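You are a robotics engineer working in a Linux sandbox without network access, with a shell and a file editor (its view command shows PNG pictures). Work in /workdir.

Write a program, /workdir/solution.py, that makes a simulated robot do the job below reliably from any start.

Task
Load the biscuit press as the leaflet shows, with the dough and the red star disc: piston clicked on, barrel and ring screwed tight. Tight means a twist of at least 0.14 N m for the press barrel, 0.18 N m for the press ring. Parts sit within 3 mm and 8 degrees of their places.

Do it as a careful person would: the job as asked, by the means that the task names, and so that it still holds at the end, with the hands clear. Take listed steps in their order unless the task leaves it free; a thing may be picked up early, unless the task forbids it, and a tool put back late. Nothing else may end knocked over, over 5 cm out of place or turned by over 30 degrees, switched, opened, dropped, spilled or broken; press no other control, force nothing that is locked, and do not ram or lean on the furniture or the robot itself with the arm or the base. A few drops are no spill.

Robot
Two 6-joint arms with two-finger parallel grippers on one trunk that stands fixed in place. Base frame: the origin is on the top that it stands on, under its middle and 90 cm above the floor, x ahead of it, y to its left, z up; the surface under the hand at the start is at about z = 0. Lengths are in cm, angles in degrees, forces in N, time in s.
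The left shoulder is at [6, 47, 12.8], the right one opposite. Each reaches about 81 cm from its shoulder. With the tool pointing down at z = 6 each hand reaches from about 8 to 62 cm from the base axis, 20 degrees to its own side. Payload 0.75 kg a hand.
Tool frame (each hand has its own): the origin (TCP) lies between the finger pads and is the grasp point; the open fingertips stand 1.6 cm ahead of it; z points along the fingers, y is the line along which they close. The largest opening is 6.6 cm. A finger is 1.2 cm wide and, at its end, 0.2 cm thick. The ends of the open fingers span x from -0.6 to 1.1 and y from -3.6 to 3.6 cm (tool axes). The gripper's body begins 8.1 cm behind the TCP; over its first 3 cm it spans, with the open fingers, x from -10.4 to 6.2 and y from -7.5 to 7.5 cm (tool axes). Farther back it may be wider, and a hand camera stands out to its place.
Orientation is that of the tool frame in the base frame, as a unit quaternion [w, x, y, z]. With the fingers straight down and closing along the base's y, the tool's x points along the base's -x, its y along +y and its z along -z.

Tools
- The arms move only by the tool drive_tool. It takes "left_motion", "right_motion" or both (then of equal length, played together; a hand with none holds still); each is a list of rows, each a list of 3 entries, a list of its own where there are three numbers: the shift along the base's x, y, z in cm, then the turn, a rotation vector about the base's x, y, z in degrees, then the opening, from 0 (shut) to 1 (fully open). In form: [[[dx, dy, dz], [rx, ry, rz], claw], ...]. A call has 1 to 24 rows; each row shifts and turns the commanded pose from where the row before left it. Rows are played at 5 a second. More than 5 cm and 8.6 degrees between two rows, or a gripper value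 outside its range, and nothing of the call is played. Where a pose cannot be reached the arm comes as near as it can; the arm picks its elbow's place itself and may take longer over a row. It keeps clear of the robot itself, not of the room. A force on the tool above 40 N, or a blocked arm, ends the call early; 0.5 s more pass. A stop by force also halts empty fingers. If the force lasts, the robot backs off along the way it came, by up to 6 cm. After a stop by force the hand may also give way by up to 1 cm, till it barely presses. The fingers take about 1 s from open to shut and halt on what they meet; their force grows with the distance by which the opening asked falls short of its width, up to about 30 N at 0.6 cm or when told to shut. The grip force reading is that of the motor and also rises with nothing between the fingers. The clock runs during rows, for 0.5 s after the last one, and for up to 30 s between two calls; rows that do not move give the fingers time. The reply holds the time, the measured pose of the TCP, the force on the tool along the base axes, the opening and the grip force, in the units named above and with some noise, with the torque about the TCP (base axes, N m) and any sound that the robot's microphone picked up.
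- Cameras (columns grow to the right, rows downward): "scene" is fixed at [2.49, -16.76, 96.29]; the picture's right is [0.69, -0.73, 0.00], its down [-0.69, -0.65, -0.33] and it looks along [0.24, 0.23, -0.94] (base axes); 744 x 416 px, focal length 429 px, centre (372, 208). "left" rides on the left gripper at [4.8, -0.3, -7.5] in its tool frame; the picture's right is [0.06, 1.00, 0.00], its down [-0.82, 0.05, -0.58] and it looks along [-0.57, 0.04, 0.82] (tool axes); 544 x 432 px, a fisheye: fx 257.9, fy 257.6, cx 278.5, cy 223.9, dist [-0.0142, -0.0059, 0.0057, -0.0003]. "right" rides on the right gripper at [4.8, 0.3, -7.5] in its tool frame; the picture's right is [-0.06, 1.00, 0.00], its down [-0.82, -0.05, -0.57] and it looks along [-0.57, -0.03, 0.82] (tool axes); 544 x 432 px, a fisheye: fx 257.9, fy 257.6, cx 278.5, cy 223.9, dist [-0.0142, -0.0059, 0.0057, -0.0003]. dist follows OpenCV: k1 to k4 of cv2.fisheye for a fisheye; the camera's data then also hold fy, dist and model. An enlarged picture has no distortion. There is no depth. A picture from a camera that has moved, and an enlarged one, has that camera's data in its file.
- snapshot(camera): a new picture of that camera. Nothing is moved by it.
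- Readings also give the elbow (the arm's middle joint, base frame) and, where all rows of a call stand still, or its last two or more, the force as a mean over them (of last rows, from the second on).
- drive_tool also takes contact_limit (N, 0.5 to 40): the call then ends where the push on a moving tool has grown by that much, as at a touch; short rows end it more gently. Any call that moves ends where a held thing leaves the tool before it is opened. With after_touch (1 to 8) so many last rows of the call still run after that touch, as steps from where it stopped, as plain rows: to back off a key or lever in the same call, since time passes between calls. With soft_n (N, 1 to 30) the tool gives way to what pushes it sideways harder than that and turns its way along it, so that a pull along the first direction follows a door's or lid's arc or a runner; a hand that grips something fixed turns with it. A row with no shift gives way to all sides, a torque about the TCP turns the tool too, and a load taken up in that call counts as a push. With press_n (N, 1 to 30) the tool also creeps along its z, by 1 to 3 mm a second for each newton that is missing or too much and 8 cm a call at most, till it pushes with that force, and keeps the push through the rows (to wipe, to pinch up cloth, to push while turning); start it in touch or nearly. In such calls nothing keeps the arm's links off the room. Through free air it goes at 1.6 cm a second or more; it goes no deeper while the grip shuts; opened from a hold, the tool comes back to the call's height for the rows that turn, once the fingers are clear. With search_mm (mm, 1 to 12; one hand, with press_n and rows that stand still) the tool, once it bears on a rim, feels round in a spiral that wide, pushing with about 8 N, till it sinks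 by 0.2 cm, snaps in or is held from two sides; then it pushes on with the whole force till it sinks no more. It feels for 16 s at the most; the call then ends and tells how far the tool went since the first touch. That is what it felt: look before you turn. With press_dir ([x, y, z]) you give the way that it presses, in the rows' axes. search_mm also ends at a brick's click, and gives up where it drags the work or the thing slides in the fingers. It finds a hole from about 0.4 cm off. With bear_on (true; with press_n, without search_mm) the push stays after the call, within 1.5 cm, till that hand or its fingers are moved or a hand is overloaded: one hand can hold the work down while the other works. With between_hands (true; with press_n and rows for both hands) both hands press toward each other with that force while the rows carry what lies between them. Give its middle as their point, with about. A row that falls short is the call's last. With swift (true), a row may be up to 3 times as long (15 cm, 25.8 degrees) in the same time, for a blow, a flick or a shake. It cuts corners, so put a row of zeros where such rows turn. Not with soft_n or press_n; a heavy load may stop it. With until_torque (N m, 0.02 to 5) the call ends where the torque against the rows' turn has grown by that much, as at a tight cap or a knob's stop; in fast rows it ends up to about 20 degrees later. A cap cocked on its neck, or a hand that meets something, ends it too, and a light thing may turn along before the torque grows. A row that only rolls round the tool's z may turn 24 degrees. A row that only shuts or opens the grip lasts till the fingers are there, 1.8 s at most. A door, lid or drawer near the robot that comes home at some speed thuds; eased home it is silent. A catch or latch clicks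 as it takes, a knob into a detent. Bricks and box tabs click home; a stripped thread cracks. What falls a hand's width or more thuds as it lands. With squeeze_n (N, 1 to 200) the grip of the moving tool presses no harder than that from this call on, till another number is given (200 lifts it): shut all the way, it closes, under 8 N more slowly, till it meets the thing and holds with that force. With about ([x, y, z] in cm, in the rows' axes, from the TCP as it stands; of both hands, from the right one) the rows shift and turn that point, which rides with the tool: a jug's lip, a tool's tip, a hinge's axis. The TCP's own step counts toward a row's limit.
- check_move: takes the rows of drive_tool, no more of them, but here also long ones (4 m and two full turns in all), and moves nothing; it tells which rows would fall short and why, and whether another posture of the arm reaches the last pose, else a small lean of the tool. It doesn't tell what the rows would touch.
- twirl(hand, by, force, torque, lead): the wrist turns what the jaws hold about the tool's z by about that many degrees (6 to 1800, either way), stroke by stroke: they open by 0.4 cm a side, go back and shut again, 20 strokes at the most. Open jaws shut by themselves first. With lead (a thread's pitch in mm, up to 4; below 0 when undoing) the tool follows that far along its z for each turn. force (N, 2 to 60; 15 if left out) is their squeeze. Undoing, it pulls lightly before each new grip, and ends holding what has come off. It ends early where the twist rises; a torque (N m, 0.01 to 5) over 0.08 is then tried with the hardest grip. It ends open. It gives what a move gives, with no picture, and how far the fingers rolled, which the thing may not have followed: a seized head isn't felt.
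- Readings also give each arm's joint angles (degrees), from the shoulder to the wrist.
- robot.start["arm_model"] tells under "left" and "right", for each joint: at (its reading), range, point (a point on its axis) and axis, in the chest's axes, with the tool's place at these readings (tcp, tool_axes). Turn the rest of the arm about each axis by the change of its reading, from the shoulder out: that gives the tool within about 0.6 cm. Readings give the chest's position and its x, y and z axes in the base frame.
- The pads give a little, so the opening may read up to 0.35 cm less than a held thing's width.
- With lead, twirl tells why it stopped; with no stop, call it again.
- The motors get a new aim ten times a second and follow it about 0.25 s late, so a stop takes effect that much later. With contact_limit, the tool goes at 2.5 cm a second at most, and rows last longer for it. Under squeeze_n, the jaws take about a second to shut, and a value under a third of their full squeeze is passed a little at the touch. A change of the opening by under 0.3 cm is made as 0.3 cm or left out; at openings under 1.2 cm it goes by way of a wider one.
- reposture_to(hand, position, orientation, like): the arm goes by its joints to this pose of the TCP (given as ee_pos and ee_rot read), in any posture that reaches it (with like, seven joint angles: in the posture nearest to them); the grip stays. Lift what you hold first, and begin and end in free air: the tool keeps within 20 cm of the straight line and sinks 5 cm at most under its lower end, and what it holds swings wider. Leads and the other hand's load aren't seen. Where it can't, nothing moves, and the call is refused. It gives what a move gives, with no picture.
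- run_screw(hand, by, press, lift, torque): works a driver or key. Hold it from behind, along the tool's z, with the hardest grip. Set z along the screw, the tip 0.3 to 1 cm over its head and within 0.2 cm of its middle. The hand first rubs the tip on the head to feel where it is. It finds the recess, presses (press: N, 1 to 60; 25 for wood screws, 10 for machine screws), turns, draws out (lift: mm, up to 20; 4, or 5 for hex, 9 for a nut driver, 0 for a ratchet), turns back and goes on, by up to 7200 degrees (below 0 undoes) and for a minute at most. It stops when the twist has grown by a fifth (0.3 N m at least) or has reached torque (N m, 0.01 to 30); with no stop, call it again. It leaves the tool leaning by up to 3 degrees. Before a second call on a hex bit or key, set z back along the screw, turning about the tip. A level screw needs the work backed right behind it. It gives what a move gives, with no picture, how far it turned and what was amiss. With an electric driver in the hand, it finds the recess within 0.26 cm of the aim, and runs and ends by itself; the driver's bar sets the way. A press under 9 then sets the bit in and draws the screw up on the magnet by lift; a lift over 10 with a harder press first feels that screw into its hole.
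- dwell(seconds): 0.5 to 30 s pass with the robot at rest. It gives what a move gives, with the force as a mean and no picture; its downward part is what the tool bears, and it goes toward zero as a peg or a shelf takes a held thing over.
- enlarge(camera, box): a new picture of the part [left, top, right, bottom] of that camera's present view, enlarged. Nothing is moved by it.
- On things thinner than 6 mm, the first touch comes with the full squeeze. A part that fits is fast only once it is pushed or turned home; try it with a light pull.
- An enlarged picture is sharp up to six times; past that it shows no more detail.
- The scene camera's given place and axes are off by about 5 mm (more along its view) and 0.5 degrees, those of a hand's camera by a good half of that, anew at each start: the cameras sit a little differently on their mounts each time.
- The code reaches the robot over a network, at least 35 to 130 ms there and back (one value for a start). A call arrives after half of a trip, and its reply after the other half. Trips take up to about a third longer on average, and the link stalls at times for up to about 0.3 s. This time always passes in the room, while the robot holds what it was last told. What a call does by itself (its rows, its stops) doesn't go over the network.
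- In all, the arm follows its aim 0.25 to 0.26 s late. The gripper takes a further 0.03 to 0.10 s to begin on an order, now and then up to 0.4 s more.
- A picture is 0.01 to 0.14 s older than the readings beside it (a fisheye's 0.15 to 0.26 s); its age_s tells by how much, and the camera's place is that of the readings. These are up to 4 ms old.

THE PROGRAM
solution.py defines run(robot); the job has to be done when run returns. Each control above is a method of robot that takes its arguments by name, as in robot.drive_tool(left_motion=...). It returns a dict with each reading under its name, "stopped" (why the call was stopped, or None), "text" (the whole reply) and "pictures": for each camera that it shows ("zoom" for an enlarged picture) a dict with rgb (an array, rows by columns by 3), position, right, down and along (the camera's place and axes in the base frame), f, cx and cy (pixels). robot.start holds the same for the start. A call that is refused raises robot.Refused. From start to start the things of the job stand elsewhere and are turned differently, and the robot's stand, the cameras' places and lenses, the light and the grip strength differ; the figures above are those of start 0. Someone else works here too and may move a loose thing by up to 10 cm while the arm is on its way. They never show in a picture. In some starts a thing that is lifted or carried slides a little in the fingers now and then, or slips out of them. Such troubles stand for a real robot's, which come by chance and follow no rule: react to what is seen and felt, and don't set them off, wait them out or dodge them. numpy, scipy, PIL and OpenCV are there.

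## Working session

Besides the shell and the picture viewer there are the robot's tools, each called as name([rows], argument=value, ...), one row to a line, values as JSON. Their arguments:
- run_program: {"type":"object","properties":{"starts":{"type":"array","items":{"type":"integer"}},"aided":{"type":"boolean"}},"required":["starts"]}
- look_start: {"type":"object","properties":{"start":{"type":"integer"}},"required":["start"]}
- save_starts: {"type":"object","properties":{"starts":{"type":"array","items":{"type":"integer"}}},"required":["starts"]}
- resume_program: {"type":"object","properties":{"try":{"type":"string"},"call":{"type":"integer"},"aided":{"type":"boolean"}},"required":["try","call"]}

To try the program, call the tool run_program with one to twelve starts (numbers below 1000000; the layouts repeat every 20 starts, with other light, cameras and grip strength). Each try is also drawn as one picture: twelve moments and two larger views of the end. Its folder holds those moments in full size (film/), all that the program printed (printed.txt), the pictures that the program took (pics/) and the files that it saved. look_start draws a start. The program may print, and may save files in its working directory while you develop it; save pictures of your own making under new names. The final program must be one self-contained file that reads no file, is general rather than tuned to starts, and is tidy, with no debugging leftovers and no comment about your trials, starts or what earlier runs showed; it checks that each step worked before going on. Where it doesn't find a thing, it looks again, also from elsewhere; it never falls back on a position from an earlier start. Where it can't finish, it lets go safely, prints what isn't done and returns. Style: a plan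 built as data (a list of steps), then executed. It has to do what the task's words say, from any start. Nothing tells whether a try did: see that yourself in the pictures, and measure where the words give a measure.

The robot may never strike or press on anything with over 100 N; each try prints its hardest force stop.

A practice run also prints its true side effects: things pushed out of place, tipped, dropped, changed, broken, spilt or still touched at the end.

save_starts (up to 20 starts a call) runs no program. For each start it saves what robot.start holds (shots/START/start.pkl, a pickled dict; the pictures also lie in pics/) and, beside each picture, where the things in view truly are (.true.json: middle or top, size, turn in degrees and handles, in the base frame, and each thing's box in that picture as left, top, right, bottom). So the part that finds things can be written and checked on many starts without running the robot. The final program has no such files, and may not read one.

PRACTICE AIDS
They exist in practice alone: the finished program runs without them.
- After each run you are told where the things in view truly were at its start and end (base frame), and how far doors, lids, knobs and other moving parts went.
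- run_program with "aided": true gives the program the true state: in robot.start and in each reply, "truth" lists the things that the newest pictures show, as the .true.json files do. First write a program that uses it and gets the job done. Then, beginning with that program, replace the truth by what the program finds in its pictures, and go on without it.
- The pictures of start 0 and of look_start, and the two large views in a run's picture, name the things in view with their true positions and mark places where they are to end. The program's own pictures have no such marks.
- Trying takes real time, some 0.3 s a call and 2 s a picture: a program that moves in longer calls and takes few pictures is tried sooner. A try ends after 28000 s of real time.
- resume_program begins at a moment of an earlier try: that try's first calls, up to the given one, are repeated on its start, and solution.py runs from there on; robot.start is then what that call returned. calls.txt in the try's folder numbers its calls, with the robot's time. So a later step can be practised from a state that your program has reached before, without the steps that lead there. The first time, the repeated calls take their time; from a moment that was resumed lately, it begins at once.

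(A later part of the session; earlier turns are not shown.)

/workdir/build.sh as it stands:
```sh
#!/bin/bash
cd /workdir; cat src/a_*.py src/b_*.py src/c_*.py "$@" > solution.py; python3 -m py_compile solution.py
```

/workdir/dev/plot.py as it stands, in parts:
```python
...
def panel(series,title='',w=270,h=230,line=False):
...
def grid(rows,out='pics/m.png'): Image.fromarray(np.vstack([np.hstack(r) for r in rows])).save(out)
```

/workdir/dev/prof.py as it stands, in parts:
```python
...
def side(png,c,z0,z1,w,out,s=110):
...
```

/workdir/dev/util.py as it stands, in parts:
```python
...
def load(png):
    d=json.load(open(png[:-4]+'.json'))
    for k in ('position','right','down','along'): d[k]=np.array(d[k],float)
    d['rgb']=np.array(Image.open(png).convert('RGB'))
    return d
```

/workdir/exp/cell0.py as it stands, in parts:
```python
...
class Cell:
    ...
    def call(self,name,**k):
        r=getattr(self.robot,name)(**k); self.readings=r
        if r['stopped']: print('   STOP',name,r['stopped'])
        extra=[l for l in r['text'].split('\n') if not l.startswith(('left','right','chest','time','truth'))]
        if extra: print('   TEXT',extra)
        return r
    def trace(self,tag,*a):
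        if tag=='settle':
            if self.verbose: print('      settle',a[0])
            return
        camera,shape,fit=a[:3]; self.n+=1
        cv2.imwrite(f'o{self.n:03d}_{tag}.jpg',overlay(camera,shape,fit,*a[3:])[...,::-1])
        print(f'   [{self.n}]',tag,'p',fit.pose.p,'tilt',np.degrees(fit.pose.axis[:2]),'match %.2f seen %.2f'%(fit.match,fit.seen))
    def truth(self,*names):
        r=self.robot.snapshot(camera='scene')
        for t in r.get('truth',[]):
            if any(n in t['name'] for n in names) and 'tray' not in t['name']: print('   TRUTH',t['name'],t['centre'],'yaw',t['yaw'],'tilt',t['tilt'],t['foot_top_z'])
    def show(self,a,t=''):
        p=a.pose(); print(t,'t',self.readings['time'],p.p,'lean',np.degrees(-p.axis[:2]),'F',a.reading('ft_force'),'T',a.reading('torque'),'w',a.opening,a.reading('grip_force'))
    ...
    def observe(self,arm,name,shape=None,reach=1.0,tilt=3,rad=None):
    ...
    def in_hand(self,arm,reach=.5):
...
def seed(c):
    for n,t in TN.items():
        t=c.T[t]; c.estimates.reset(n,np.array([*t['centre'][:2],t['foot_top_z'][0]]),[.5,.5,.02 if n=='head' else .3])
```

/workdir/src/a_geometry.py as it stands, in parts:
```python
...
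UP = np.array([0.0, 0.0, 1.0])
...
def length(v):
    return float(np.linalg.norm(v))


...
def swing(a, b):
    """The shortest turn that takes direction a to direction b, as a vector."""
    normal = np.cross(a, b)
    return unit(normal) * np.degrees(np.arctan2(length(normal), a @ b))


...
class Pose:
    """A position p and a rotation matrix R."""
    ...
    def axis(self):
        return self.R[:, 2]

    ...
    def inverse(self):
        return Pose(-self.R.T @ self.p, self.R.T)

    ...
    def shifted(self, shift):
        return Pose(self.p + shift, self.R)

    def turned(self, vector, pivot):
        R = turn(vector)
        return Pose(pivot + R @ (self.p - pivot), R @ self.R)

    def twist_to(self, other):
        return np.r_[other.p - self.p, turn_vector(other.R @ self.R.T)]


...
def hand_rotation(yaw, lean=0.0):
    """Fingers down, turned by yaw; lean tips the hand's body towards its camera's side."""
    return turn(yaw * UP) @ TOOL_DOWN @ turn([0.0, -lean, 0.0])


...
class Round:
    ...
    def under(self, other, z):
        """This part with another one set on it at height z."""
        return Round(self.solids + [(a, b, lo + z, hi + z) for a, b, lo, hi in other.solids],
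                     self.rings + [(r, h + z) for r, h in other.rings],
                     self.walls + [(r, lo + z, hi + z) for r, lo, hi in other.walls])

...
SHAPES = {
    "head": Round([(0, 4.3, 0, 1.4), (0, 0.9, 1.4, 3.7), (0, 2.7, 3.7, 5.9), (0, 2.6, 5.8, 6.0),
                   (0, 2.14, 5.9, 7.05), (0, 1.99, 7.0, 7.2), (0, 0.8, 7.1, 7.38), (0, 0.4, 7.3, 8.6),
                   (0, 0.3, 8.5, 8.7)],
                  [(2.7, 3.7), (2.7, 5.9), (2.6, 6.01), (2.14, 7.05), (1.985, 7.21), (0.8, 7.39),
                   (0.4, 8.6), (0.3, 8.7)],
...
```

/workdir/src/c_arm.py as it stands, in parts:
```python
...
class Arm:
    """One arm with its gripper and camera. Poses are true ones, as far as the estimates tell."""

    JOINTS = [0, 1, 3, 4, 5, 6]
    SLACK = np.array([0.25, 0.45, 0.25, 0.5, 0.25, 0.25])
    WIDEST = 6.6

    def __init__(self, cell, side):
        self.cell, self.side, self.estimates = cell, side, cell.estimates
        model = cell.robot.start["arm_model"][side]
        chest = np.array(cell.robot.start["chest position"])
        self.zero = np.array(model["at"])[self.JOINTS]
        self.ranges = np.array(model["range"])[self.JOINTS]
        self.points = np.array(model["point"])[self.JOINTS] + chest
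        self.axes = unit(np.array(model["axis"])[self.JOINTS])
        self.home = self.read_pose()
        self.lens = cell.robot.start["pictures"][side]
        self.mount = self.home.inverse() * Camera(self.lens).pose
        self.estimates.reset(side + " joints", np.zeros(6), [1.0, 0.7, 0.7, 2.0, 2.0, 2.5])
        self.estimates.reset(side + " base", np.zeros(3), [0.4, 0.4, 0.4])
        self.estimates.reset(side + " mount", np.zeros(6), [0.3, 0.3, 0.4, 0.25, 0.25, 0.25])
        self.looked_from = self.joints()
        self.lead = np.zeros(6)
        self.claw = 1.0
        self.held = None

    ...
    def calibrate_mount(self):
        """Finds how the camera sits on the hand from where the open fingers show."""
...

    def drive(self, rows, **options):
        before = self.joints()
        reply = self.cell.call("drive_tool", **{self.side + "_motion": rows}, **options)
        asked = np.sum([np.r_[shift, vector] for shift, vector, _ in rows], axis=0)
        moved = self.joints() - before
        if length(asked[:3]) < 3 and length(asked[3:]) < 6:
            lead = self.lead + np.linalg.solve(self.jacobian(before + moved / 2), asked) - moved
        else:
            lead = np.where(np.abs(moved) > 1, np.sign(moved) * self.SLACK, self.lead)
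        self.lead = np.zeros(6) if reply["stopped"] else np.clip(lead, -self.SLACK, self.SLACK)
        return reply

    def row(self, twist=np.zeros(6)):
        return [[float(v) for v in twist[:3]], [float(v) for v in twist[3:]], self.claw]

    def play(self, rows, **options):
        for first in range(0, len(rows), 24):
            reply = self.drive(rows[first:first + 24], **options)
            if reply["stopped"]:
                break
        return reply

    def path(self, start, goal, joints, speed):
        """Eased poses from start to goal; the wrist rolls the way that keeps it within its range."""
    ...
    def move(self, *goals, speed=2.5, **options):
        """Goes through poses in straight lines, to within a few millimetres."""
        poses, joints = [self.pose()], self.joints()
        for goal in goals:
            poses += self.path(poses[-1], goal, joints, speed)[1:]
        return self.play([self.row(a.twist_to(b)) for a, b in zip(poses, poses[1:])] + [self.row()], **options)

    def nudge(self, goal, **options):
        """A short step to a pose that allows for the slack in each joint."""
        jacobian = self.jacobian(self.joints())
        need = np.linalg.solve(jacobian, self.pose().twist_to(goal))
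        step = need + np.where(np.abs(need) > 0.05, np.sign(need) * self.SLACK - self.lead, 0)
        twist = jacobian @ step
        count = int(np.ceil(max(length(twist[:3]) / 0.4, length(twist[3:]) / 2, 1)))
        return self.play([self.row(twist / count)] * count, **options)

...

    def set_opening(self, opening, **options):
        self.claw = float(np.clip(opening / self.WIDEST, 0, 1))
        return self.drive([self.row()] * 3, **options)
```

```bash
cd /workdir && cat > dev/st.py <<'EOF'
import pickle,sys,numpy as np
sys.path.insert(0,'dev'); from plot import *
from scipy.spatial.transform import Rotation as Rot
np.set_printoptions(precision=2,suppress=True,linewidth=200)
L=pickle.load(open(sys.argv[1],'rb'))
J=L[0]['J']; p0,R0=L[0]['p'],L[0]['R']
q=np.array([l['q'] for l in L]); 
print(J)
cmd=np.cumsum([np.linalg.solve(l['J'],l['tw']) for l in L],0)
dq=q-q[0]
tau=np.array([ (l['J'][:3].T@np.array(l['F'])/100*57.3+l['J'][3:].T@np.array(l['T'])) for l in L])
i=np.arange(len(L))
rows=[]
for j in range(6):
    s=slice(max(0,5+46*j-5),5+46*(j+1)+12)
    rows.append([panel([(i,cmd[:,j]),(i,dq[:,j])],'j%d'%j,w=500,h=170,line=True),panel([(i[s],cmd[s,j]),(i[s],dq[s,j])],'',w=400,h=170,line=True),panel([((cmd-dq)[s,j],tau[s,j])],'tau vs lead',w=300,h=170),panel([(i,tau[:,j])],'tau',w=400,h=170)])
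grid(rows)
print([ (l['t'],l['p'],l['M']) for l in L[:6]])
EOF
python3 dev/st.py runs/009_start3/log.pkl
```

```text
[[-0.78  0.05 -0.06 -0.33 -0.08 -0.  ]
 [-0.19 -0.19  0.25 -0.08  0.34  0.  ]
 [-0.   -0.81 -0.51 -0.    0.    0.  ]
 [ 0.    0.97  0.97 -0.23  0.97 -0.  ]
 [ 0.    0.23  0.23  0.96  0.23 -0.  ]
 [-1.    0.   -0.   -0.18  0.01  1.  ]]
[(5.7, array([16.94,  2.02, 23.83]), None), (8.4, array([16.92,  2.  , 23.84]), [-2.35, 11.65, -5.6]), (11.0, array([16.92,  1.99, 23.84]), [-1.86, 9.89, -4.67]), (13.5, array([16.92,  1.98, 23.84]), [-1.71, 8.55, -3.65]), (16.1, array([16.92,  1.98, 23.84]), [-1.65, 7.37, -3.09]), (16.8, array([16.83,  1.97, 23.84]), None)]
```

View /workdir/pics/m.png

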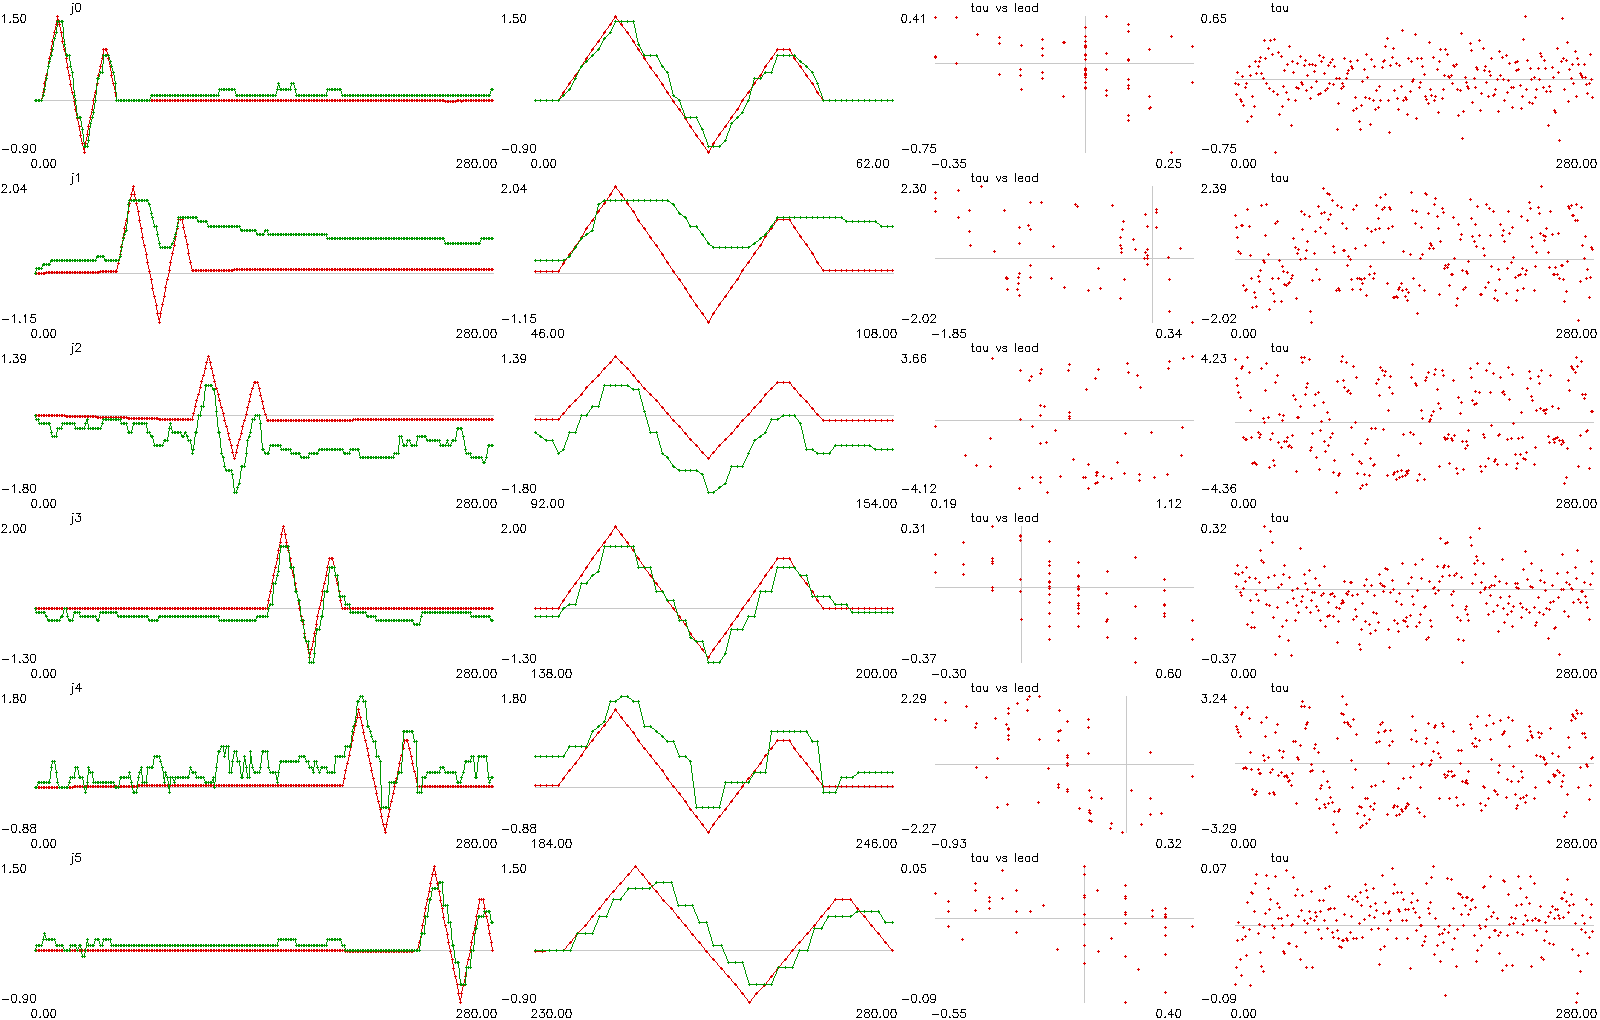

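```bash
cd /workdir && cat >> dev/st.py <<'EOF'
for k in list(range(0,30))+list(range(232,270)):
    l=L[k]; print(k,l['tag'],l['t'],l['p'],np.degrees(l['R'][:2,2]),l['q'],'F',l['F'],'T',l['T'],'tau',tau[k])
EOF
python3 dev/st.py runs/009_start3/log.pkl | tail -68; head -20 runs/009_start3/calls.txt
```

```text
0 start 5.7 [16.94  2.02 23.83] [0.34 0.34] [ 76.5  22.2  57.2  -0.3 100.8  76.4] F [-3.3, 14.7, -7.4] T [-0.34, 0.03, -0.07] tau [-0.05  1.43  4.03  0.08  2.68 -0.07]
1 dwell 8.4 [16.92  2.   23.84] [0.34 0.34] [ 76.5  22.3  57.1  -0.4 100.8  76.5] F [-2.0, 10.1, -5.3] T [-0.27, 0.02, -0.05] tau [-0.16  1.06  2.79  0.01  1.79 -0.05]
2 dwell 11.0 [16.92  1.99 23.84] [0.34 0.34] [ 76.5  22.3  57.1  -0.4 100.9  76.5] F [-2.3, 9.0, -4.2] T [-0.22, 0.04, -0.02] tau [ 0.07  0.71  2.37  0.12  1.65 -0.02]
3 dwell 13.5 [16.92  1.98 23.84] [0.34 0.34] [ 76.5  22.3  57.   -0.4 100.9  76.5] F [-1.9, 8.3, -3.1] T [-0.23, 0.04, 0.0] tau [-0.05  0.28  1.92  0.08  1.48  0.  ]
4 dwell 16.1 [16.92  1.98 23.84] [0.34 0.34] [ 76.5  22.3  57.   -0.4 100.9  76.5] F [-1.2, 7.2, -2.5] T [-0.17, 0.04, -0.04] tau [-0.21  0.19  1.63 -0.01  1.3  -0.04]
5 0 16.8 [16.83  1.97 23.84] [0.34 0.34] [ 76.6  22.4  57.   -0.4 100.9  76.6] F [-2.5, 13.0, -6.2] T [-0.3, 0.0, -0.06] tau [-0.23  1.12  3.44 -0.03  2.34 -0.06]
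6 0 17.6 [16.75  1.94 23.85] [0.34 0.34] [ 76.7  22.4  57.   -0.4 100.9  76.7] F [-3.2, 13.3, -6.3] T [-0.3, 0.0, -0.02] tau [ 0.02  1.12  3.54  0.09  2.43 -0.02]
7 0 18.3 [16.67  1.92 23.87] [0.46 0.34] [ 76.9  22.4  57.   -0.5 100.9  76.6] F [1.1, -2.1, 2.8] T [0.18, 0.17, 0.0] tau [-0.27 -0.83 -0.94  0.   -0.24 -0.  ]
8 0 19.1 [16.55  1.88 23.84] [0.46 0.34] [ 77.1  22.4  57.   -0.6 100.9  76.6] F [0.7, -2.1, 3.2] T [0.21, 0.14, -0.01] tau [-0.08 -1.   -1.02  0.04 -0.2  -0.01]
9 0 19.8 [16.45  1.88 23.82] [0.46 0.46] [ 77.2  22.4  57.   -0.6 100.9  76.6] F [0.7, -2.3, 3.1] T [0.18, 0.19, -0.03] tau [-0.04 -0.95 -1.04  0.11 -0.26 -0.03]
10 0 20.6 [16.37  1.9  23.85] [0.46 0.57] [ 77.3  22.5  56.8  -0.6 101.2  76.6] F [-2.5, 14.9, -7.8] T [-0.29, -0.09, 0.02] tau [-0.44  1.64  4.15 -0.18  2.69  0.03]
11 0 21.3 [16.31  1.85 23.85] [0.46 0.57] [ 77.4  22.5  56.7  -0.6 101.3  76.6] F [-3.0, 12.0, -6.0] T [-0.31, -0.08, -0.01] tau [ 0.13  1.08  3.21  0.06  2.14 -0.  ]
12 0 22.1 [16.12  1.83 23.86] [0.46 0.57] [ 77.6  22.5  56.7  -0.6 101.3  76.6] F [-0.7, 3.4, -1.4] T [-0.12, -0.09, -0.07] tau [ 0.04  0.13  0.77 -0.06  0.55 -0.07]
13 0 22.8 [16.07  1.78 23.86] [0.46 0.45] [ 77.7  22.5  56.7  -0.6 101.1  76.5] F [1.4, -2.9, 2.8] T [0.35, 0.04, 0.04] tau [-0.38 -0.6  -0.92 -0.19 -0.27  0.04]
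14 0 23.5 [15.93  1.68 23.75] [0.46 0.34] [ 77.9  22.5  56.9  -0.6 100.9  76.5] F [2.0, -7.7, 5.9] T [0.32, 0.03, 0.04] tau [-0.18 -1.54 -2.56 -0.12 -1.26  0.04]
15 0 24.3 [15.92  1.68 23.74] [0.46 0.34] [ 77.9  22.5  56.9  -0.6 100.8  76.5] F [2.5, -8.8, 5.1] T [0.32, 0.0, 0.02] tau [-0.28 -1.05 -2.51 -0.19 -1.51  0.02]
16 0 25.0 [15.92  1.68 23.73] [0.46 0.34] [ 77.9  22.5  56.9  -0.5 100.8  76.5] F [1.4, -8.7, 5.3] T [0.28, 0.04, 0.05] tau [ 0.18 -1.21 -2.55  0.05 -1.47  0.05]
17 0 25.8 [15.92  1.68 23.73] [0.46 0.34] [ 77.9  22.5  57.   -0.5 100.8  76.5] F [1.5, -8.0, 5.8] T [0.28, 0.01, 0.06] tau [ 0.05 -1.52 -2.61 -0.03 -1.34  0.06]
18 0 26.6 [16.12  1.73 23.73] [0.35 0.34] [ 77.5  22.5  57.   -0.3 100.8  76.4] F [0.0, -1.2, 1.3] T [-0.03, -0.12, -0.01] tau [ 0.13 -0.53 -0.61 -0.06 -0.29 -0.01]
19 0 27.5 [16.3   1.77 23.72] [0.35 0.34] [ 77.3  22.5  57.   -0.3 100.8  76.4] F [0.1, -2.2, 1.9] T [-0.04, -0.05, 0.0] tau [ 0.18 -0.69 -0.92  0.03 -0.48  0.  ]
20 0 28.2 [16.35  1.79 23.72] [0.35 0.46] [ 77.3  22.5  57.   -0.5 100.8  76.4] F [0.1, -2.3, 1.3] T [-0.03, 0.11, -0.03] tau [ 0.22 -0.36 -0.72  0.2  -0.46 -0.03]
21 0 29.0 [16.41  1.85 23.71] [0.46 0.57] [ 77.3  22.5  57.   -0.6 100.9  76.4] F [-2.6, 11.2, -7.2] T [-0.34, 0.04, -0.05] tau [ 0.06  1.76  3.46  0.15  1.96 -0.05]
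22 0 29.7 [16.54  1.89 23.73] [0.46 0.57] [ 77.1  22.5  57.   -0.6 101.   76.5] F [-0.2, 1.3, 0.0] T [0.07, 0.17, -0.05] tau [ 0.   -0.04  0.3   0.14  0.37 -0.05]
23 0 30.5 [16.62  1.9  23.72] [0.46 0.57] [ 77.   22.5  57.   -0.6 101.   76.5] F [-0.9, 0.1, 0.3] T [0.03, 0.17, 0.0] tau [ 0.39 -0.1   0.02  0.32  0.13 -0.  ]
24 0 31.3 [16.89  1.95 23.73] [0.34 0.46] [ 76.6  22.5  57.   -0.4 101.   76.5] F [-2.2, 7.1, -3.9] T [-0.17, -0.15, 0.01] tau [ 0.21  0.79  2.02 -0.01  1.27  0.01]
25 0 32.0 [16.91  2.02 23.75] [0.34 0.69] [ 76.5  22.5  56.9  -0.4 101.2  76.5] F [-3.0, 12.3, -7.6] T [-0.29, -0.16, 0.05] tau [-0.05  1.8   3.73 -0.08  2.19  0.05]
26 0 32.8 [17.14  2.09 23.76] [0.23 0.69] [ 76.2  22.5  56.9  -0.4 101.2  76.4] F [-1.0, 0.9, -0.5] T [0.07, -0.07, 0.04] tau [0.31 0.16 0.36 0.06 0.27 0.04]
27 0 33.5 [17.2   2.03 23.74] [0.34 0.46] [ 76.2  22.5  56.9  -0.4 101.   76.5] F [2.3, -8.5, 6.2] T [0.29, 0.04, 0.02] tau [-0.1  -1.61 -2.8  -0.08 -1.46  0.02]
28 0 34.2 [17.25  2.04 23.74] [0.46 0.46] [ 76.2  22.5  56.9  -0.5 101.   76.5] F [-0.4, -2.2, 2.5] T [-0.05, 0.12, 0.03] tau [ 0.4  -0.95 -1.05  0.3  -0.42  0.03]
29 0 35.0 [17.39  2.08 23.75] [0.46 0.46] [ 76.   22.5  56.9  -0.5 101.   76.3] F [-0.2, -1.4, 1.6] T [-0.05, 0.13, 0.0] tau [ 0.25 -0.61 -0.68  0.24 -0.28 -0.  ]
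232 4 189.1 [16.96  2.04 23.6 ] [0.46 1.26] [ 76.6  23.   56.5  -0.7 101.7  76.4] F [-1.1, 4.9, -2.0] T [0.29, 0.21, -0.04] tau [-0.    0.71  1.64  0.13  1.32 -0.05]
233 4 189.9 [16.97  2.03 23.61] [0.46 1.26] [ 76.6  23.   56.5  -0.7 101.7  76.4] F [-0.6, 4.7, -1.4] T [0.27, 0.18, 0.01] tau [-0.26  0.44  1.39  0.01  1.24  0.  ]
234 4 190.6 [17.05  1.76 23.5 ] [0.57 0.57] [ 76.6  23.   56.7  -0.7 100.7  76.4] F [2.2, -9.6, 5.0] T [0.28, -0.03, 0.05] tau [ 0.01 -1.01 -2.64 -0.09 -1.69  0.05]
235 5 191.4 [17.05  1.76 23.5 ] [0.57 0.57] [ 76.6  23.   56.7  -0.7 100.7  76.4] F [2.0, -6.6, 2.5] T [0.23, -0.05, 0.01] tau [-0.19 -0.22 -1.53 -0.19 -1.16  0.01]
236 5 192.1 [16.98  1.74 23.48] [0.34 0.46] [ 76.6  23.   56.7  -0.5 100.7  76.7] F [-0.6, 3.5, -2.0] T [-0.28, -0.2, -0.01] tau [-0.1   0.23  0.79 -0.17  0.39 -0.01]
237 5 192.9 [16.92  1.82 23.51] [0.34 0.69] [ 76.6  23.   56.7  -0.4 101.   76.7] F [-2.4, 8.9, -6.5] T [-0.3, -0.18, 0.0] tau [ 0.11  1.7   2.91 -0.04  1.49  0.  ]
238 5 193.6 [16.92  1.82 23.52] [0.34 0.69] [ 76.6  23.   56.7  -0.4 101.   76.7] F [-1.8, 7.5, -5.6] T [-0.24, -0.19, 0.0] tau [-0.01  1.5   2.49 -0.12  1.25  0.  ]
239 5 194.4 [16.92  1.82 23.52] [0.34 0.69] [ 76.6  23.   56.7  -0.4 101.   77. ] F [-1.0, 1.6, -2.2] T [0.02, -0.07, 0.02] tau [0.26 0.83 0.91 0.05 0.35 0.02]
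240 5 195.1 [16.92  1.83 23.54] [0.34 0.69] [ 76.6  23.   56.6  -0.4 101.1  77. ] F [-2.5, 8.6, -7.9] T [-0.31, -0.08, -0.04] tau [ 0.23  2.39  3.29  0.1   1.45 -0.04]
241 5 195.9 [16.92  1.83 23.55] [0.34 0.69] [ 76.6  23.   56.6  -0.4 101.1  77.3] F [-0.1, 1.6, -2.1] T [-0.01, -0.09, -0.04] tau [-0.09  0.78  0.81 -0.13  0.28 -0.04]
242 5 196.6 [16.92  1.83 23.56] [0.34 0.69] [ 76.6  23.   56.6  -0.4 101.1  77.3] F [-0.9, 2.2, -2.4] T [-0.23, -0.1, -0.02] tau [ 0.19  0.62  0.8   0.03  0.22 -0.02]
243 5 197.4 [16.91  1.84 23.57] [0.34 0.69] [ 76.6  23.   56.6  -0.4 101.1  77.5] F [-0.5, 1.1, -2.5] T [-0.26, -0.12, 0.0] tau [ 0.11  0.75  0.62 -0.01 -0.05  0.  ]
244 5 198.1 [16.91  1.84 23.57] [0.34 0.69] [ 76.6  23.   56.6  -0.4 101.1  77.5] F [0.0, 1.3, -3.0] T [-0.22, -0.1, -0.01] tau [-0.13  1.02  0.82 -0.1   0.01 -0.01]
245 5 198.9 [16.91  1.84 23.58] [0.34 0.69] [ 76.6  23.   56.6  -0.4 101.1  77.5] F [2.1, -4.4, 0.8] T [0.1, -0.03, 0.01] tau [-0.48  0.23 -0.84 -0.25 -0.86  0.01]
246 5 199.6 [16.91  1.84 23.58] [0.34 0.69] [ 76.6  23.   56.6  -0.4 101.1  77.5] F [1.4, -4.9, 1.9] T [0.1, -0.04, -0.02] tau [-0.08 -0.25 -1.21 -0.1  -0.92 -0.02]
247 5 200.4 [16.91  1.86 23.6 ] [0.34 0.69] [ 76.6  23.   56.6  -0.4 101.1  77.6] F [-2.1, 9.8, -6.4] T [-0.31, -0.1, 0.01] tau [-0.13  1.57  3.01 -0.07  1.66  0.01]
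248 5 201.1 [16.91  1.86 23.61] [0.34 0.69] [ 76.6  23.   56.5  -0.4 101.2  77.6] F [-0.9, 2.5, -2.5] T [-0.04, -0.05, 0.02] tau [0.11 0.83 1.06 0.02 0.47 0.02]
249 5 201.9 [16.91  1.86 23.62] [0.34 0.69] [ 76.6  23.   56.5  -0.4 101.2  77.6] F [0.9, -3.7, 2.4] T [0.23, -0.01, -0.02] tau [ 0.02 -0.48 -1.03 -0.06 -0.53 -0.02]
250 5 202.6 [16.91  1.86 23.62] [0.34 0.69] [ 76.6  23.   56.5  -0.4 101.2  77.2] F [1.8, -4.6, 2.9] T [0.35, 0.02, 0.01] tau [-0.32 -0.47 -1.21 -0.2  -0.62  0.01]
251 5 203.4 [16.91  1.85 23.62] [0.34 0.69] [ 76.6  22.9  56.5  -0.4 101.1  77.2] F [1.7, -4.1, 2.2] T [0.31, 0.02, 0.02] tau [-0.34 -0.24 -0.97 -0.19 -0.56  0.02]
252 5 204.1 [16.91  1.85 23.61] [0.34 0.69] [ 76.6  22.9  56.6  -0.4 101.1  77.2] F [0.1, -3.5, 2.6] T [0.35, 0.03, 0.02] tau [ 0.32 -0.49 -0.91  0.08 -0.33  0.02]
253 5 204.9 [16.91  1.85 23.62] [0.34 0.69] [ 76.6  22.9  56.5  -0.4 101.1  76.9] F [-0.6, 1.8, -2.3] T [-0.01, -0.08, 0.01] tau [ 0.06  0.84  0.92 -0.04  0.34  0.01]
254 5 205.6 [16.91  1.85 23.62] [0.34 0.69] [ 76.6  22.9  56.5  -0.4 101.1  76.9] F [2.2, -3.4, 2.9] T [0.33, 0.01, 0.01] tau [-0.63 -0.61 -1.08 -0.34 -0.43  0.01]
255 5 206.4 [16.91  1.85 23.62] [0.34 0.69] [ 76.6  22.9  56.6  -0.4 101.1  76.5] F [1.0, -6.1, 2.1] T [0.14, -0.05, 0.03] tau [ 0.18 -0.18 -1.38 -0.   -1.1   0.03]
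256 5 207.1 [16.91  1.85 23.62] [0.34 0.69] [ 76.6  22.9  56.6  -0.4 101.1  76.5] F [-0.2, -5.1, 1.8] T [0.13, -0.06, 0.03] tau [ 0.62 -0.19 -1.13  0.18 -0.86  0.03]
257 5 207.9 [16.91  1.85 23.62] [0.35 0.69] [ 76.6  22.9  56.6  -0.4 101.1  76.2] F [0.6, -4.5, 3.1] T [0.33, -0.01, 0.01] tau [ 0.21 -0.63 -1.24  0.   -0.58  0.01]
258 5 208.6 [16.93  1.86 23.44] [0.23 0.8 ] [ 76.6  22.9  56.9  -0.4 100.9  76.2] F [3.5, -13.9, 6.9] T [0.33, 0.01, 0.04] tau [-0.1  -1.35 -3.8  -0.11 -2.52  0.04]
259 5 209.4 [16.93  1.86 23.43] [0.23 0.8 ] [ 76.6  22.9  56.9  -0.4 100.9  76.2] F [2.7, -13.2, 6.0] T [0.31, 0.03, 0.03] tau [ 0.19 -1.04 -3.42  0.03 -2.36  0.03]
260 5 210.1 [16.92  1.87 23.43] [0.23 0.8 ] [ 76.6  22.9  56.9  -0.4 100.9  75.8] F [0.8, -7.2, 1.7] T [-0.03, -0.09, 0.05] tau [ 0.37 -0.07 -1.6   0.09 -1.48  0.05]
261 5 211.0 [16.92  1.9  23.47] [0.23 0.92] [ 76.6  22.9  56.9  -0.4 101.   75.8] F [-1.4, 7.8, -6.2] T [-0.29, -0.13, 0.01] tau [-0.23  1.72  2.66 -0.14  1.25  0.01]
262 5 211.7 [16.92  1.87 23.54] [0.23 0.8 ] [ 76.6  22.9  56.7  -0.4 101.1  75.8] F [-1.4, 4.7, -5.1] T [-0.16, -0.07, 0.02] tau [0.1  1.67 2.03 0.03 0.79 0.02]
263 5 212.4 [16.91  1.87 23.7 ] [0.23 0.69] [ 76.6  22.9  56.4  -0.4 101.3  75.8] F [-2.9, 11.7, -7.3] T [-0.3, -0.09, 0.03] tau [0.   1.76 3.56 0.01 2.08 0.03]
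264 5 213.2 [16.92  1.85 23.74] [0.35 0.57] [ 76.6  22.9  56.3  -0.4 101.3  76.1] F [-3.1, 11.7, -6.0] T [-0.02, -0.08, -0.03] tau [ 0.15  1.42  3.45 -0.    2.37 -0.03]
265 5 213.9 [16.92  1.85 23.75] [0.35 0.57] [ 76.6  22.9  56.3  -0.4 101.3  76.1] F [-2.7, 11.4, -6.0] T [-0.05, -0.08, 0.02] tau [-0.04  1.43  3.37 -0.07  2.26  0.02]
266 5 214.7 [16.92  1.84 23.75] [0.35 0.57] [ 76.6  22.9  56.3  -0.4 101.3  76.1] F [-3.2, 10.7, -5.5] T [-0.04, -0.03, 0.0] tau [0.28 1.29 3.16 0.11 2.17 0.  ]
267 5 215.4 [16.96  1.84 23.8 ] [0.34 0.57] [ 76.6  22.9  56.2  -0.5 101.4  76.4] F [-2.9, 14.4, -8.2] T [-0.41, 0.04, -0.09] tau [-0.18  1.8   4.11  0.06  2.53 -0.09]
268 5 216.2 [16.96  1.84 23.81] [0.34 0.57] [ 76.6  22.9  56.2  -0.5 101.4  76.4] F [-3.5, 13.2, -6.7] T [-0.34, 0.03, -0.08] tau [ 0.22  1.28  3.59  0.2   2.39 -0.08]
269 5 216.9 [17.01  1.74 23.8 ] [0.46 0.35] [ 76.6  22.9  56.2  -0.5 101.   76.8] F [1.5, -7.3, 6.7] T [0.33, -0.02, -0.03] tau [ 0.15 -1.98 -2.72 -0.05 -1.17 -0.03]
1 2.6 s drive_tool
2 5.7 s drive_tool
3 8.4 s dwell
4 11.0 s dwell
5 13.5 s dwell
6 16.1 s dwell
7 16.8 s drive_tool
8 17.6 s drive_tool
9 18.3 s drive_tool
10 19.1 s drive_tool
11 19.8 s drive_tool
12 20.6 s drive_tool
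13 21.3 s drive_tool
14 22.1 s drive_tool
15 22.8 s drive_tool
16 23.5 s drive_tool
17 24.3 s drive_tool
18 25.0 s drive_tool
19 25.8 s drive_tool
20 26.6 s drive_tool
```

```bash
cd /workdir
python3 - <<'EOF'
s=open('src/c_arm.py').read()
a=s.index("    def drive(self, rows"); b=s.index("    def row(self")
s=s[:a]+'''    def drive(self, rows, **options):
        return self.cell.call("drive_tool", **{self.side + "_motion": rows}, **options)

'''+s[b:]
a=s.index("    def nudge("); b=s.index("    def set_opening")
s=s[:a]+'''    def step(self, goal, **options):
        twist = self.pose().twist_to(goal)
        count = int(np.ceil(max(length(twist[:3]) / 0.4, length(twist[3:]) / 2, 1)))
        return self.play([self.row(twist / count)] * count, **options)

    def descend(self, goal, ahead=1.0, within=0.07, tries=8):
        """Comes down to a pose in steps, each of which mends what is off to the side.

        The joints' friction then acts one way only. ahead: where along the tool's z it has to be true.
        """
        way = -goal.axis
        while tries:
            pose = self.pose()
            off = pose.at(ahead) - goal.at(ahead)
            above = off @ way
            aside, askew = length(off - above * way), length(swing(pose.axis, goal.axis))
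            self.cell.trace("settle", np.r_[off, aside, askew])
            if above < 0.12 and aside < within and askew < 12 * within:
                return True
            stride = min(above, max(0.3, above / 2)) if above > 0 else 0.0
            if self.step(goal.shifted((max(above, -0.3) - stride) * way))["stopped"]:
                return False
            tries -= above < 0.3 or (pose.p - self.pose().p) @ way < 0.03
        return False

'''+s[b:]
s=s.replace("    SLACK = np.array([0.25, 0.45, 0.25, 0.5, 0.25, 0.25])\n","").replace("        self.lead = np.zeros(6)\n","")
open('src/c_arm.py','w').write(s)
EOF
cat >> exp/cell0.py <<'EOF'
def hold_over(arm,foot,yaw=None):
    """tool pose that stands the held part upright with its foot there"""
    p=arm.pose()
    if yaw is not None: p=Pose(p.p,hand_rotation(yaw))
    b=p*arm.held[1]; return p.turned(swing(b.axis,UP),b.p).shifted(foot-b.p)
def part(arm): return arm.pose()*arm.held[1]
def pick(c,arm,name,yaw,tip,force=200,lean=0):
    E=c.estimates; S=SHAPES[name]; R=hand_rotation(yaw,lean)
    def at(up): return Pose(E[name]+(tip+up)*UP-1.59*R[:,2],R)
    p=arm.pose(); arm.move(Pose([*p.p[:2],max(p.p[2],21)],p.R),Pose([*at(0).p[:2],max(21,at(8).p[2])],R)); c.observe(arm,name,reach=1.5,tilt=2)
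    arm.move(at(S.height-tip+4)); c.observe(arm,name,reach=.7,tilt=2)
    arm.descend(at(S.height-tip+.7),within=.1); c.observe(arm,name,reach=.4,tilt=2)
    arm.descend(at(0),within=.1); c.show(arm,'at '+name)
    arm.set_opening(0,squeeze_n=force); c.show(arm,'closed')
    arm.held=(name,arm.pose().inverse()*Pose(E[name]))
    arm.move(arm.pose().shifted([0,0,3]),speed=1); c.show(arm,'lifted'); c.in_hand(arm)
def say(c,arm,tag):
    c.show(arm,tag)
    if arm.held: b=part(arm); print('       part foot',b.p,'tilt',np.degrees(b.axis[:2]),'rel head',b.p-c.estimates['head'])
EOF
cat > exp/e3.py <<'EOF'
def run(robot):
    c=Cell(robot); seed(c); L,R=c.left,c.right; E=c.estimates
    for a in(L,R): print(a.calibrate_mount(),E[a.side+' mount'])
    R.move(Pose([22,-28,26],hand_rotation(0)))
    c.verbose=True
    L.move(Pose(E['head']+[0,2,21],hand_rotation(0))); c.observe(L,'head',reach=1.5)
    pick(c,L,'piston',45,.6)
    p=L.pose(); L.move(Pose([*p.p[:2],18],p.R),hold_over(L,E['head']+[0,0,14],0)); c.observe(L,'head',reach=.7)
    L.descend(hold_over(L,E['head']+[0,0,10.5])); c.observe(L,'head',reach=.4); c.in_hand(L)
    L.descend(hold_over(L,E['head']+[0,0,9.0]),ahead=2.2); say(c,L,'over'); c.truth('piston','head')
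    for f in(5,10,15,20,25,30):
        r=L.drive([L.row()]*5,press_n=f); say(c,L,'pressed %d'%f)
    c.truth('piston','head')
    L.set_opening(6.6); L.held=None; say(c,L,'open'); L.move(L.pose().shifted([0,0,6]),speed=1); c.truth('piston','head')
    c.observe(L,'head',shape=SHAPES['head'].under(SHAPES['piston'],7.4))
    pickle.dump((E.values,E.covariance,E.slots),open('E.pkl','wb'))
EOF
./build.sh exp/cell0.py exp/e3.py
```

```text
(no output)
```

run_program(starts=[3], aided=true)

```text
start 3: the program ran to its end; ended at 63 s after 63 calls; force stops 1, the hardest at 40 N; side effects: none; picture: runs/010_start3/film.png
truly, at the start (base frame, cm): biscuit press head middle [18.4, 0.6, 4.4], turned 19.0 degrees; dough roll middle [29.5, -13.9, 4.3], turned -43.0 degrees; star disc middle [21.0, -13.2, 1.9], turned -90.0 degrees; press piston middle [25.0, 18.0, 1.3], turned 3.0 degrees; press barrel middle [30.8, 24.8, 6.4], turned -82.0 degrees; press ring middle [18.6, 29.4, 1.3], turned -65.0 degrees; press parts tray middle [25.9, 24.1, 0.6], turned -82.0 degrees; press disc tray middle [26.0, -18.0, 0.7], turned -90.0 degrees; bar disc middle [31.0, -22.8, 1.9], turned -90.0 degrees; flower disc middle [21.0, -22.8, 1.9], turned -90.0 degrees; biscuit press leaflet middle [60.3, 11.2, 13.3], turned -89.0 degrees
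truly, at the end (base frame, cm): biscuit press head middle [18.7, -0.6, 4.4], turned 19.0 degrees; dough roll middle [29.5, -13.9, 4.3], turned -43.0 degrees; star disc middle [21.0, -13.2, 1.9], turned -90.0 degrees; press piston middle [18.7, -0.6, 8.4], turned -43.0 degrees; press barrel middle [30.8, 24.8, 6.4], turned -82.0 degrees; press ring middle [18.6, 29.4, 1.3], turned -65.0 degrees; press disc tray middle [26.0, -18.0, 0.7], turned -90.0 degrees; flower disc middle [21.0, -22.8, 1.9], turned -90.0 degrees; bar disc middle [31.0, -22.8, 1.9], turned -90.0 degrees; press parts tray middle [25.9, 24.1, 0.6], turned -82.0 degrees; biscuit press leaflet middle [60.3, 11.2, 13.3], turned -89.0 degrees
ttle [ 0.03 -0.01 -0.1   0.03  0.15]
over t 50.0 [18.44  0.57 11.41] lean [0.27 0.24] F [-2.4, 12.9, -2.6] T [0.0, -0.06, -0.05] w 4.03 25.8
       part foot [18.38  0.58  8.9 ] tilt [-0.02 -0.14] rel head [ 0.03 -0.01  8.9 ]
   TRUTH biscuit press head [18.4, 0.6, 4.4] yaw 19.0 tilt 0 [0.0, 8.7]
   TRUTH press piston [18.5, 0.6, 9.7] yaw -43.0 tilt 0 [8.8, 10.6]
   TEXT ['stops so far: 1, the hardest at 40 N']
pressed 5 t 51.6 [18.5   0.31 11.15] lean [0.04 0.93] F [-0.9, 2.0, 9.4] T [0.2, 0.04, -0.01] w 4.03 25.7
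       part foot [18.45  0.28  8.64] tilt [-0.24  0.54] rel head [ 0.11 -0.3   8.64]
   TEXT ['stops so far: 1, the hardest at 40 N']
pressed 10 t 53.2 [18.47  0.29 10.22] lean [0.15 0.81] F [0.3, -2.1, 5.3] T [0.36, 0.03, 0.02] w 4.03 26.3
       part foot [18.42  0.27  7.71] tilt [-0.14  0.43] rel head [ 0.07 -0.32  7.71]
   TEXT ['stops so far: 1, the hardest at 40 N']
pressed 15 t 54.8 [18.49  0.19 10.15] lean [-0.08  1.5 ] F [1.2, -2.9, 18.1] T [0.49, 0.15, -0.01] w 4.03 25.9
       part foot [18.45  0.14  7.64] tilt [-0.36  1.12] rel head [ 0.11 -0.45  7.65]
   TEXT ['heard: snap', 'stops so far: 1, the hardest at 40 N']
pressed 20 t 56.3 [18.53  0.14 10.07] lean [-0.08  1.96] F [-0.8, 0.1, 22.2] T [0.6, 0.18, -0.01] w 4.03 25.8
       part foot [18.48  0.07  7.56] tilt [-0.36  1.57] rel head [ 0.14 -0.52  7.57]
   TEXT ['stops so far: 1, the hardest at 40 N']
pressed 25 t 57.9 [18.6  -0.05  9.93] lean [-0.3   2.65] F [-0.3, 0.7, 28.0] T [0.62, 0.26, 0.02] w 4.05 26.0
       part foot [18.57 -0.15  7.43] tilt [-0.58  2.26] rel head [ 0.22 -0.74  7.43]
   TEXT ['stops so far: 1, the hardest at 40 N']
pressed 30 t 59.4 [18.62 -0.12  9.48] lean [-0.53  3.22] F [-1.7, 5.6, 29.7] T [0.83, 0.27, 0.07] w 4.07 25.6
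       part foot [18.6  -0.25  6.98] tilt [-0.82  2.83] rel head [ 0.25 -0.83  6.98]
   TRUTH biscuit press head [18.7, -0.2, 4.4] yaw 19.0 tilt 0 [0.0, 8.7]
   TRUTH press piston [18.6, -0.2, 8.4] yaw -43.0 tilt 0 [7.5, 9.3]
   TEXT ['stops so far: 1, the hardest at 40 N']
open t 61.0 [18.64  0.13  7.57] lean [0.02 1.61] F [0.5, -1.3, 12.2] T [-0.05, 0.08, -0.03] w 6.5 0.0
   TEXT ['stops so far: 1, the hardest at 40 N']
   TRUTH biscuit press head [18.7, -0.6, 4.4] yaw 19.0 tilt 0 [0.0, 8.7]
   TRUTH press piston [18.7, -0.6, 8.4] yaw -43.0 tilt 0 [7.5, 9.3]
   [11] head p [18.65 -0.61  0.23] tilt [-0.55 -0.16] match 0.71 seen 1.00
      misfit [ 0.23 -1.21  0.23  0.16 -0.55] sd [0.02 0.02 0.04 0.25 0.23] False -> [18.35  0.58 -0.  ]
```

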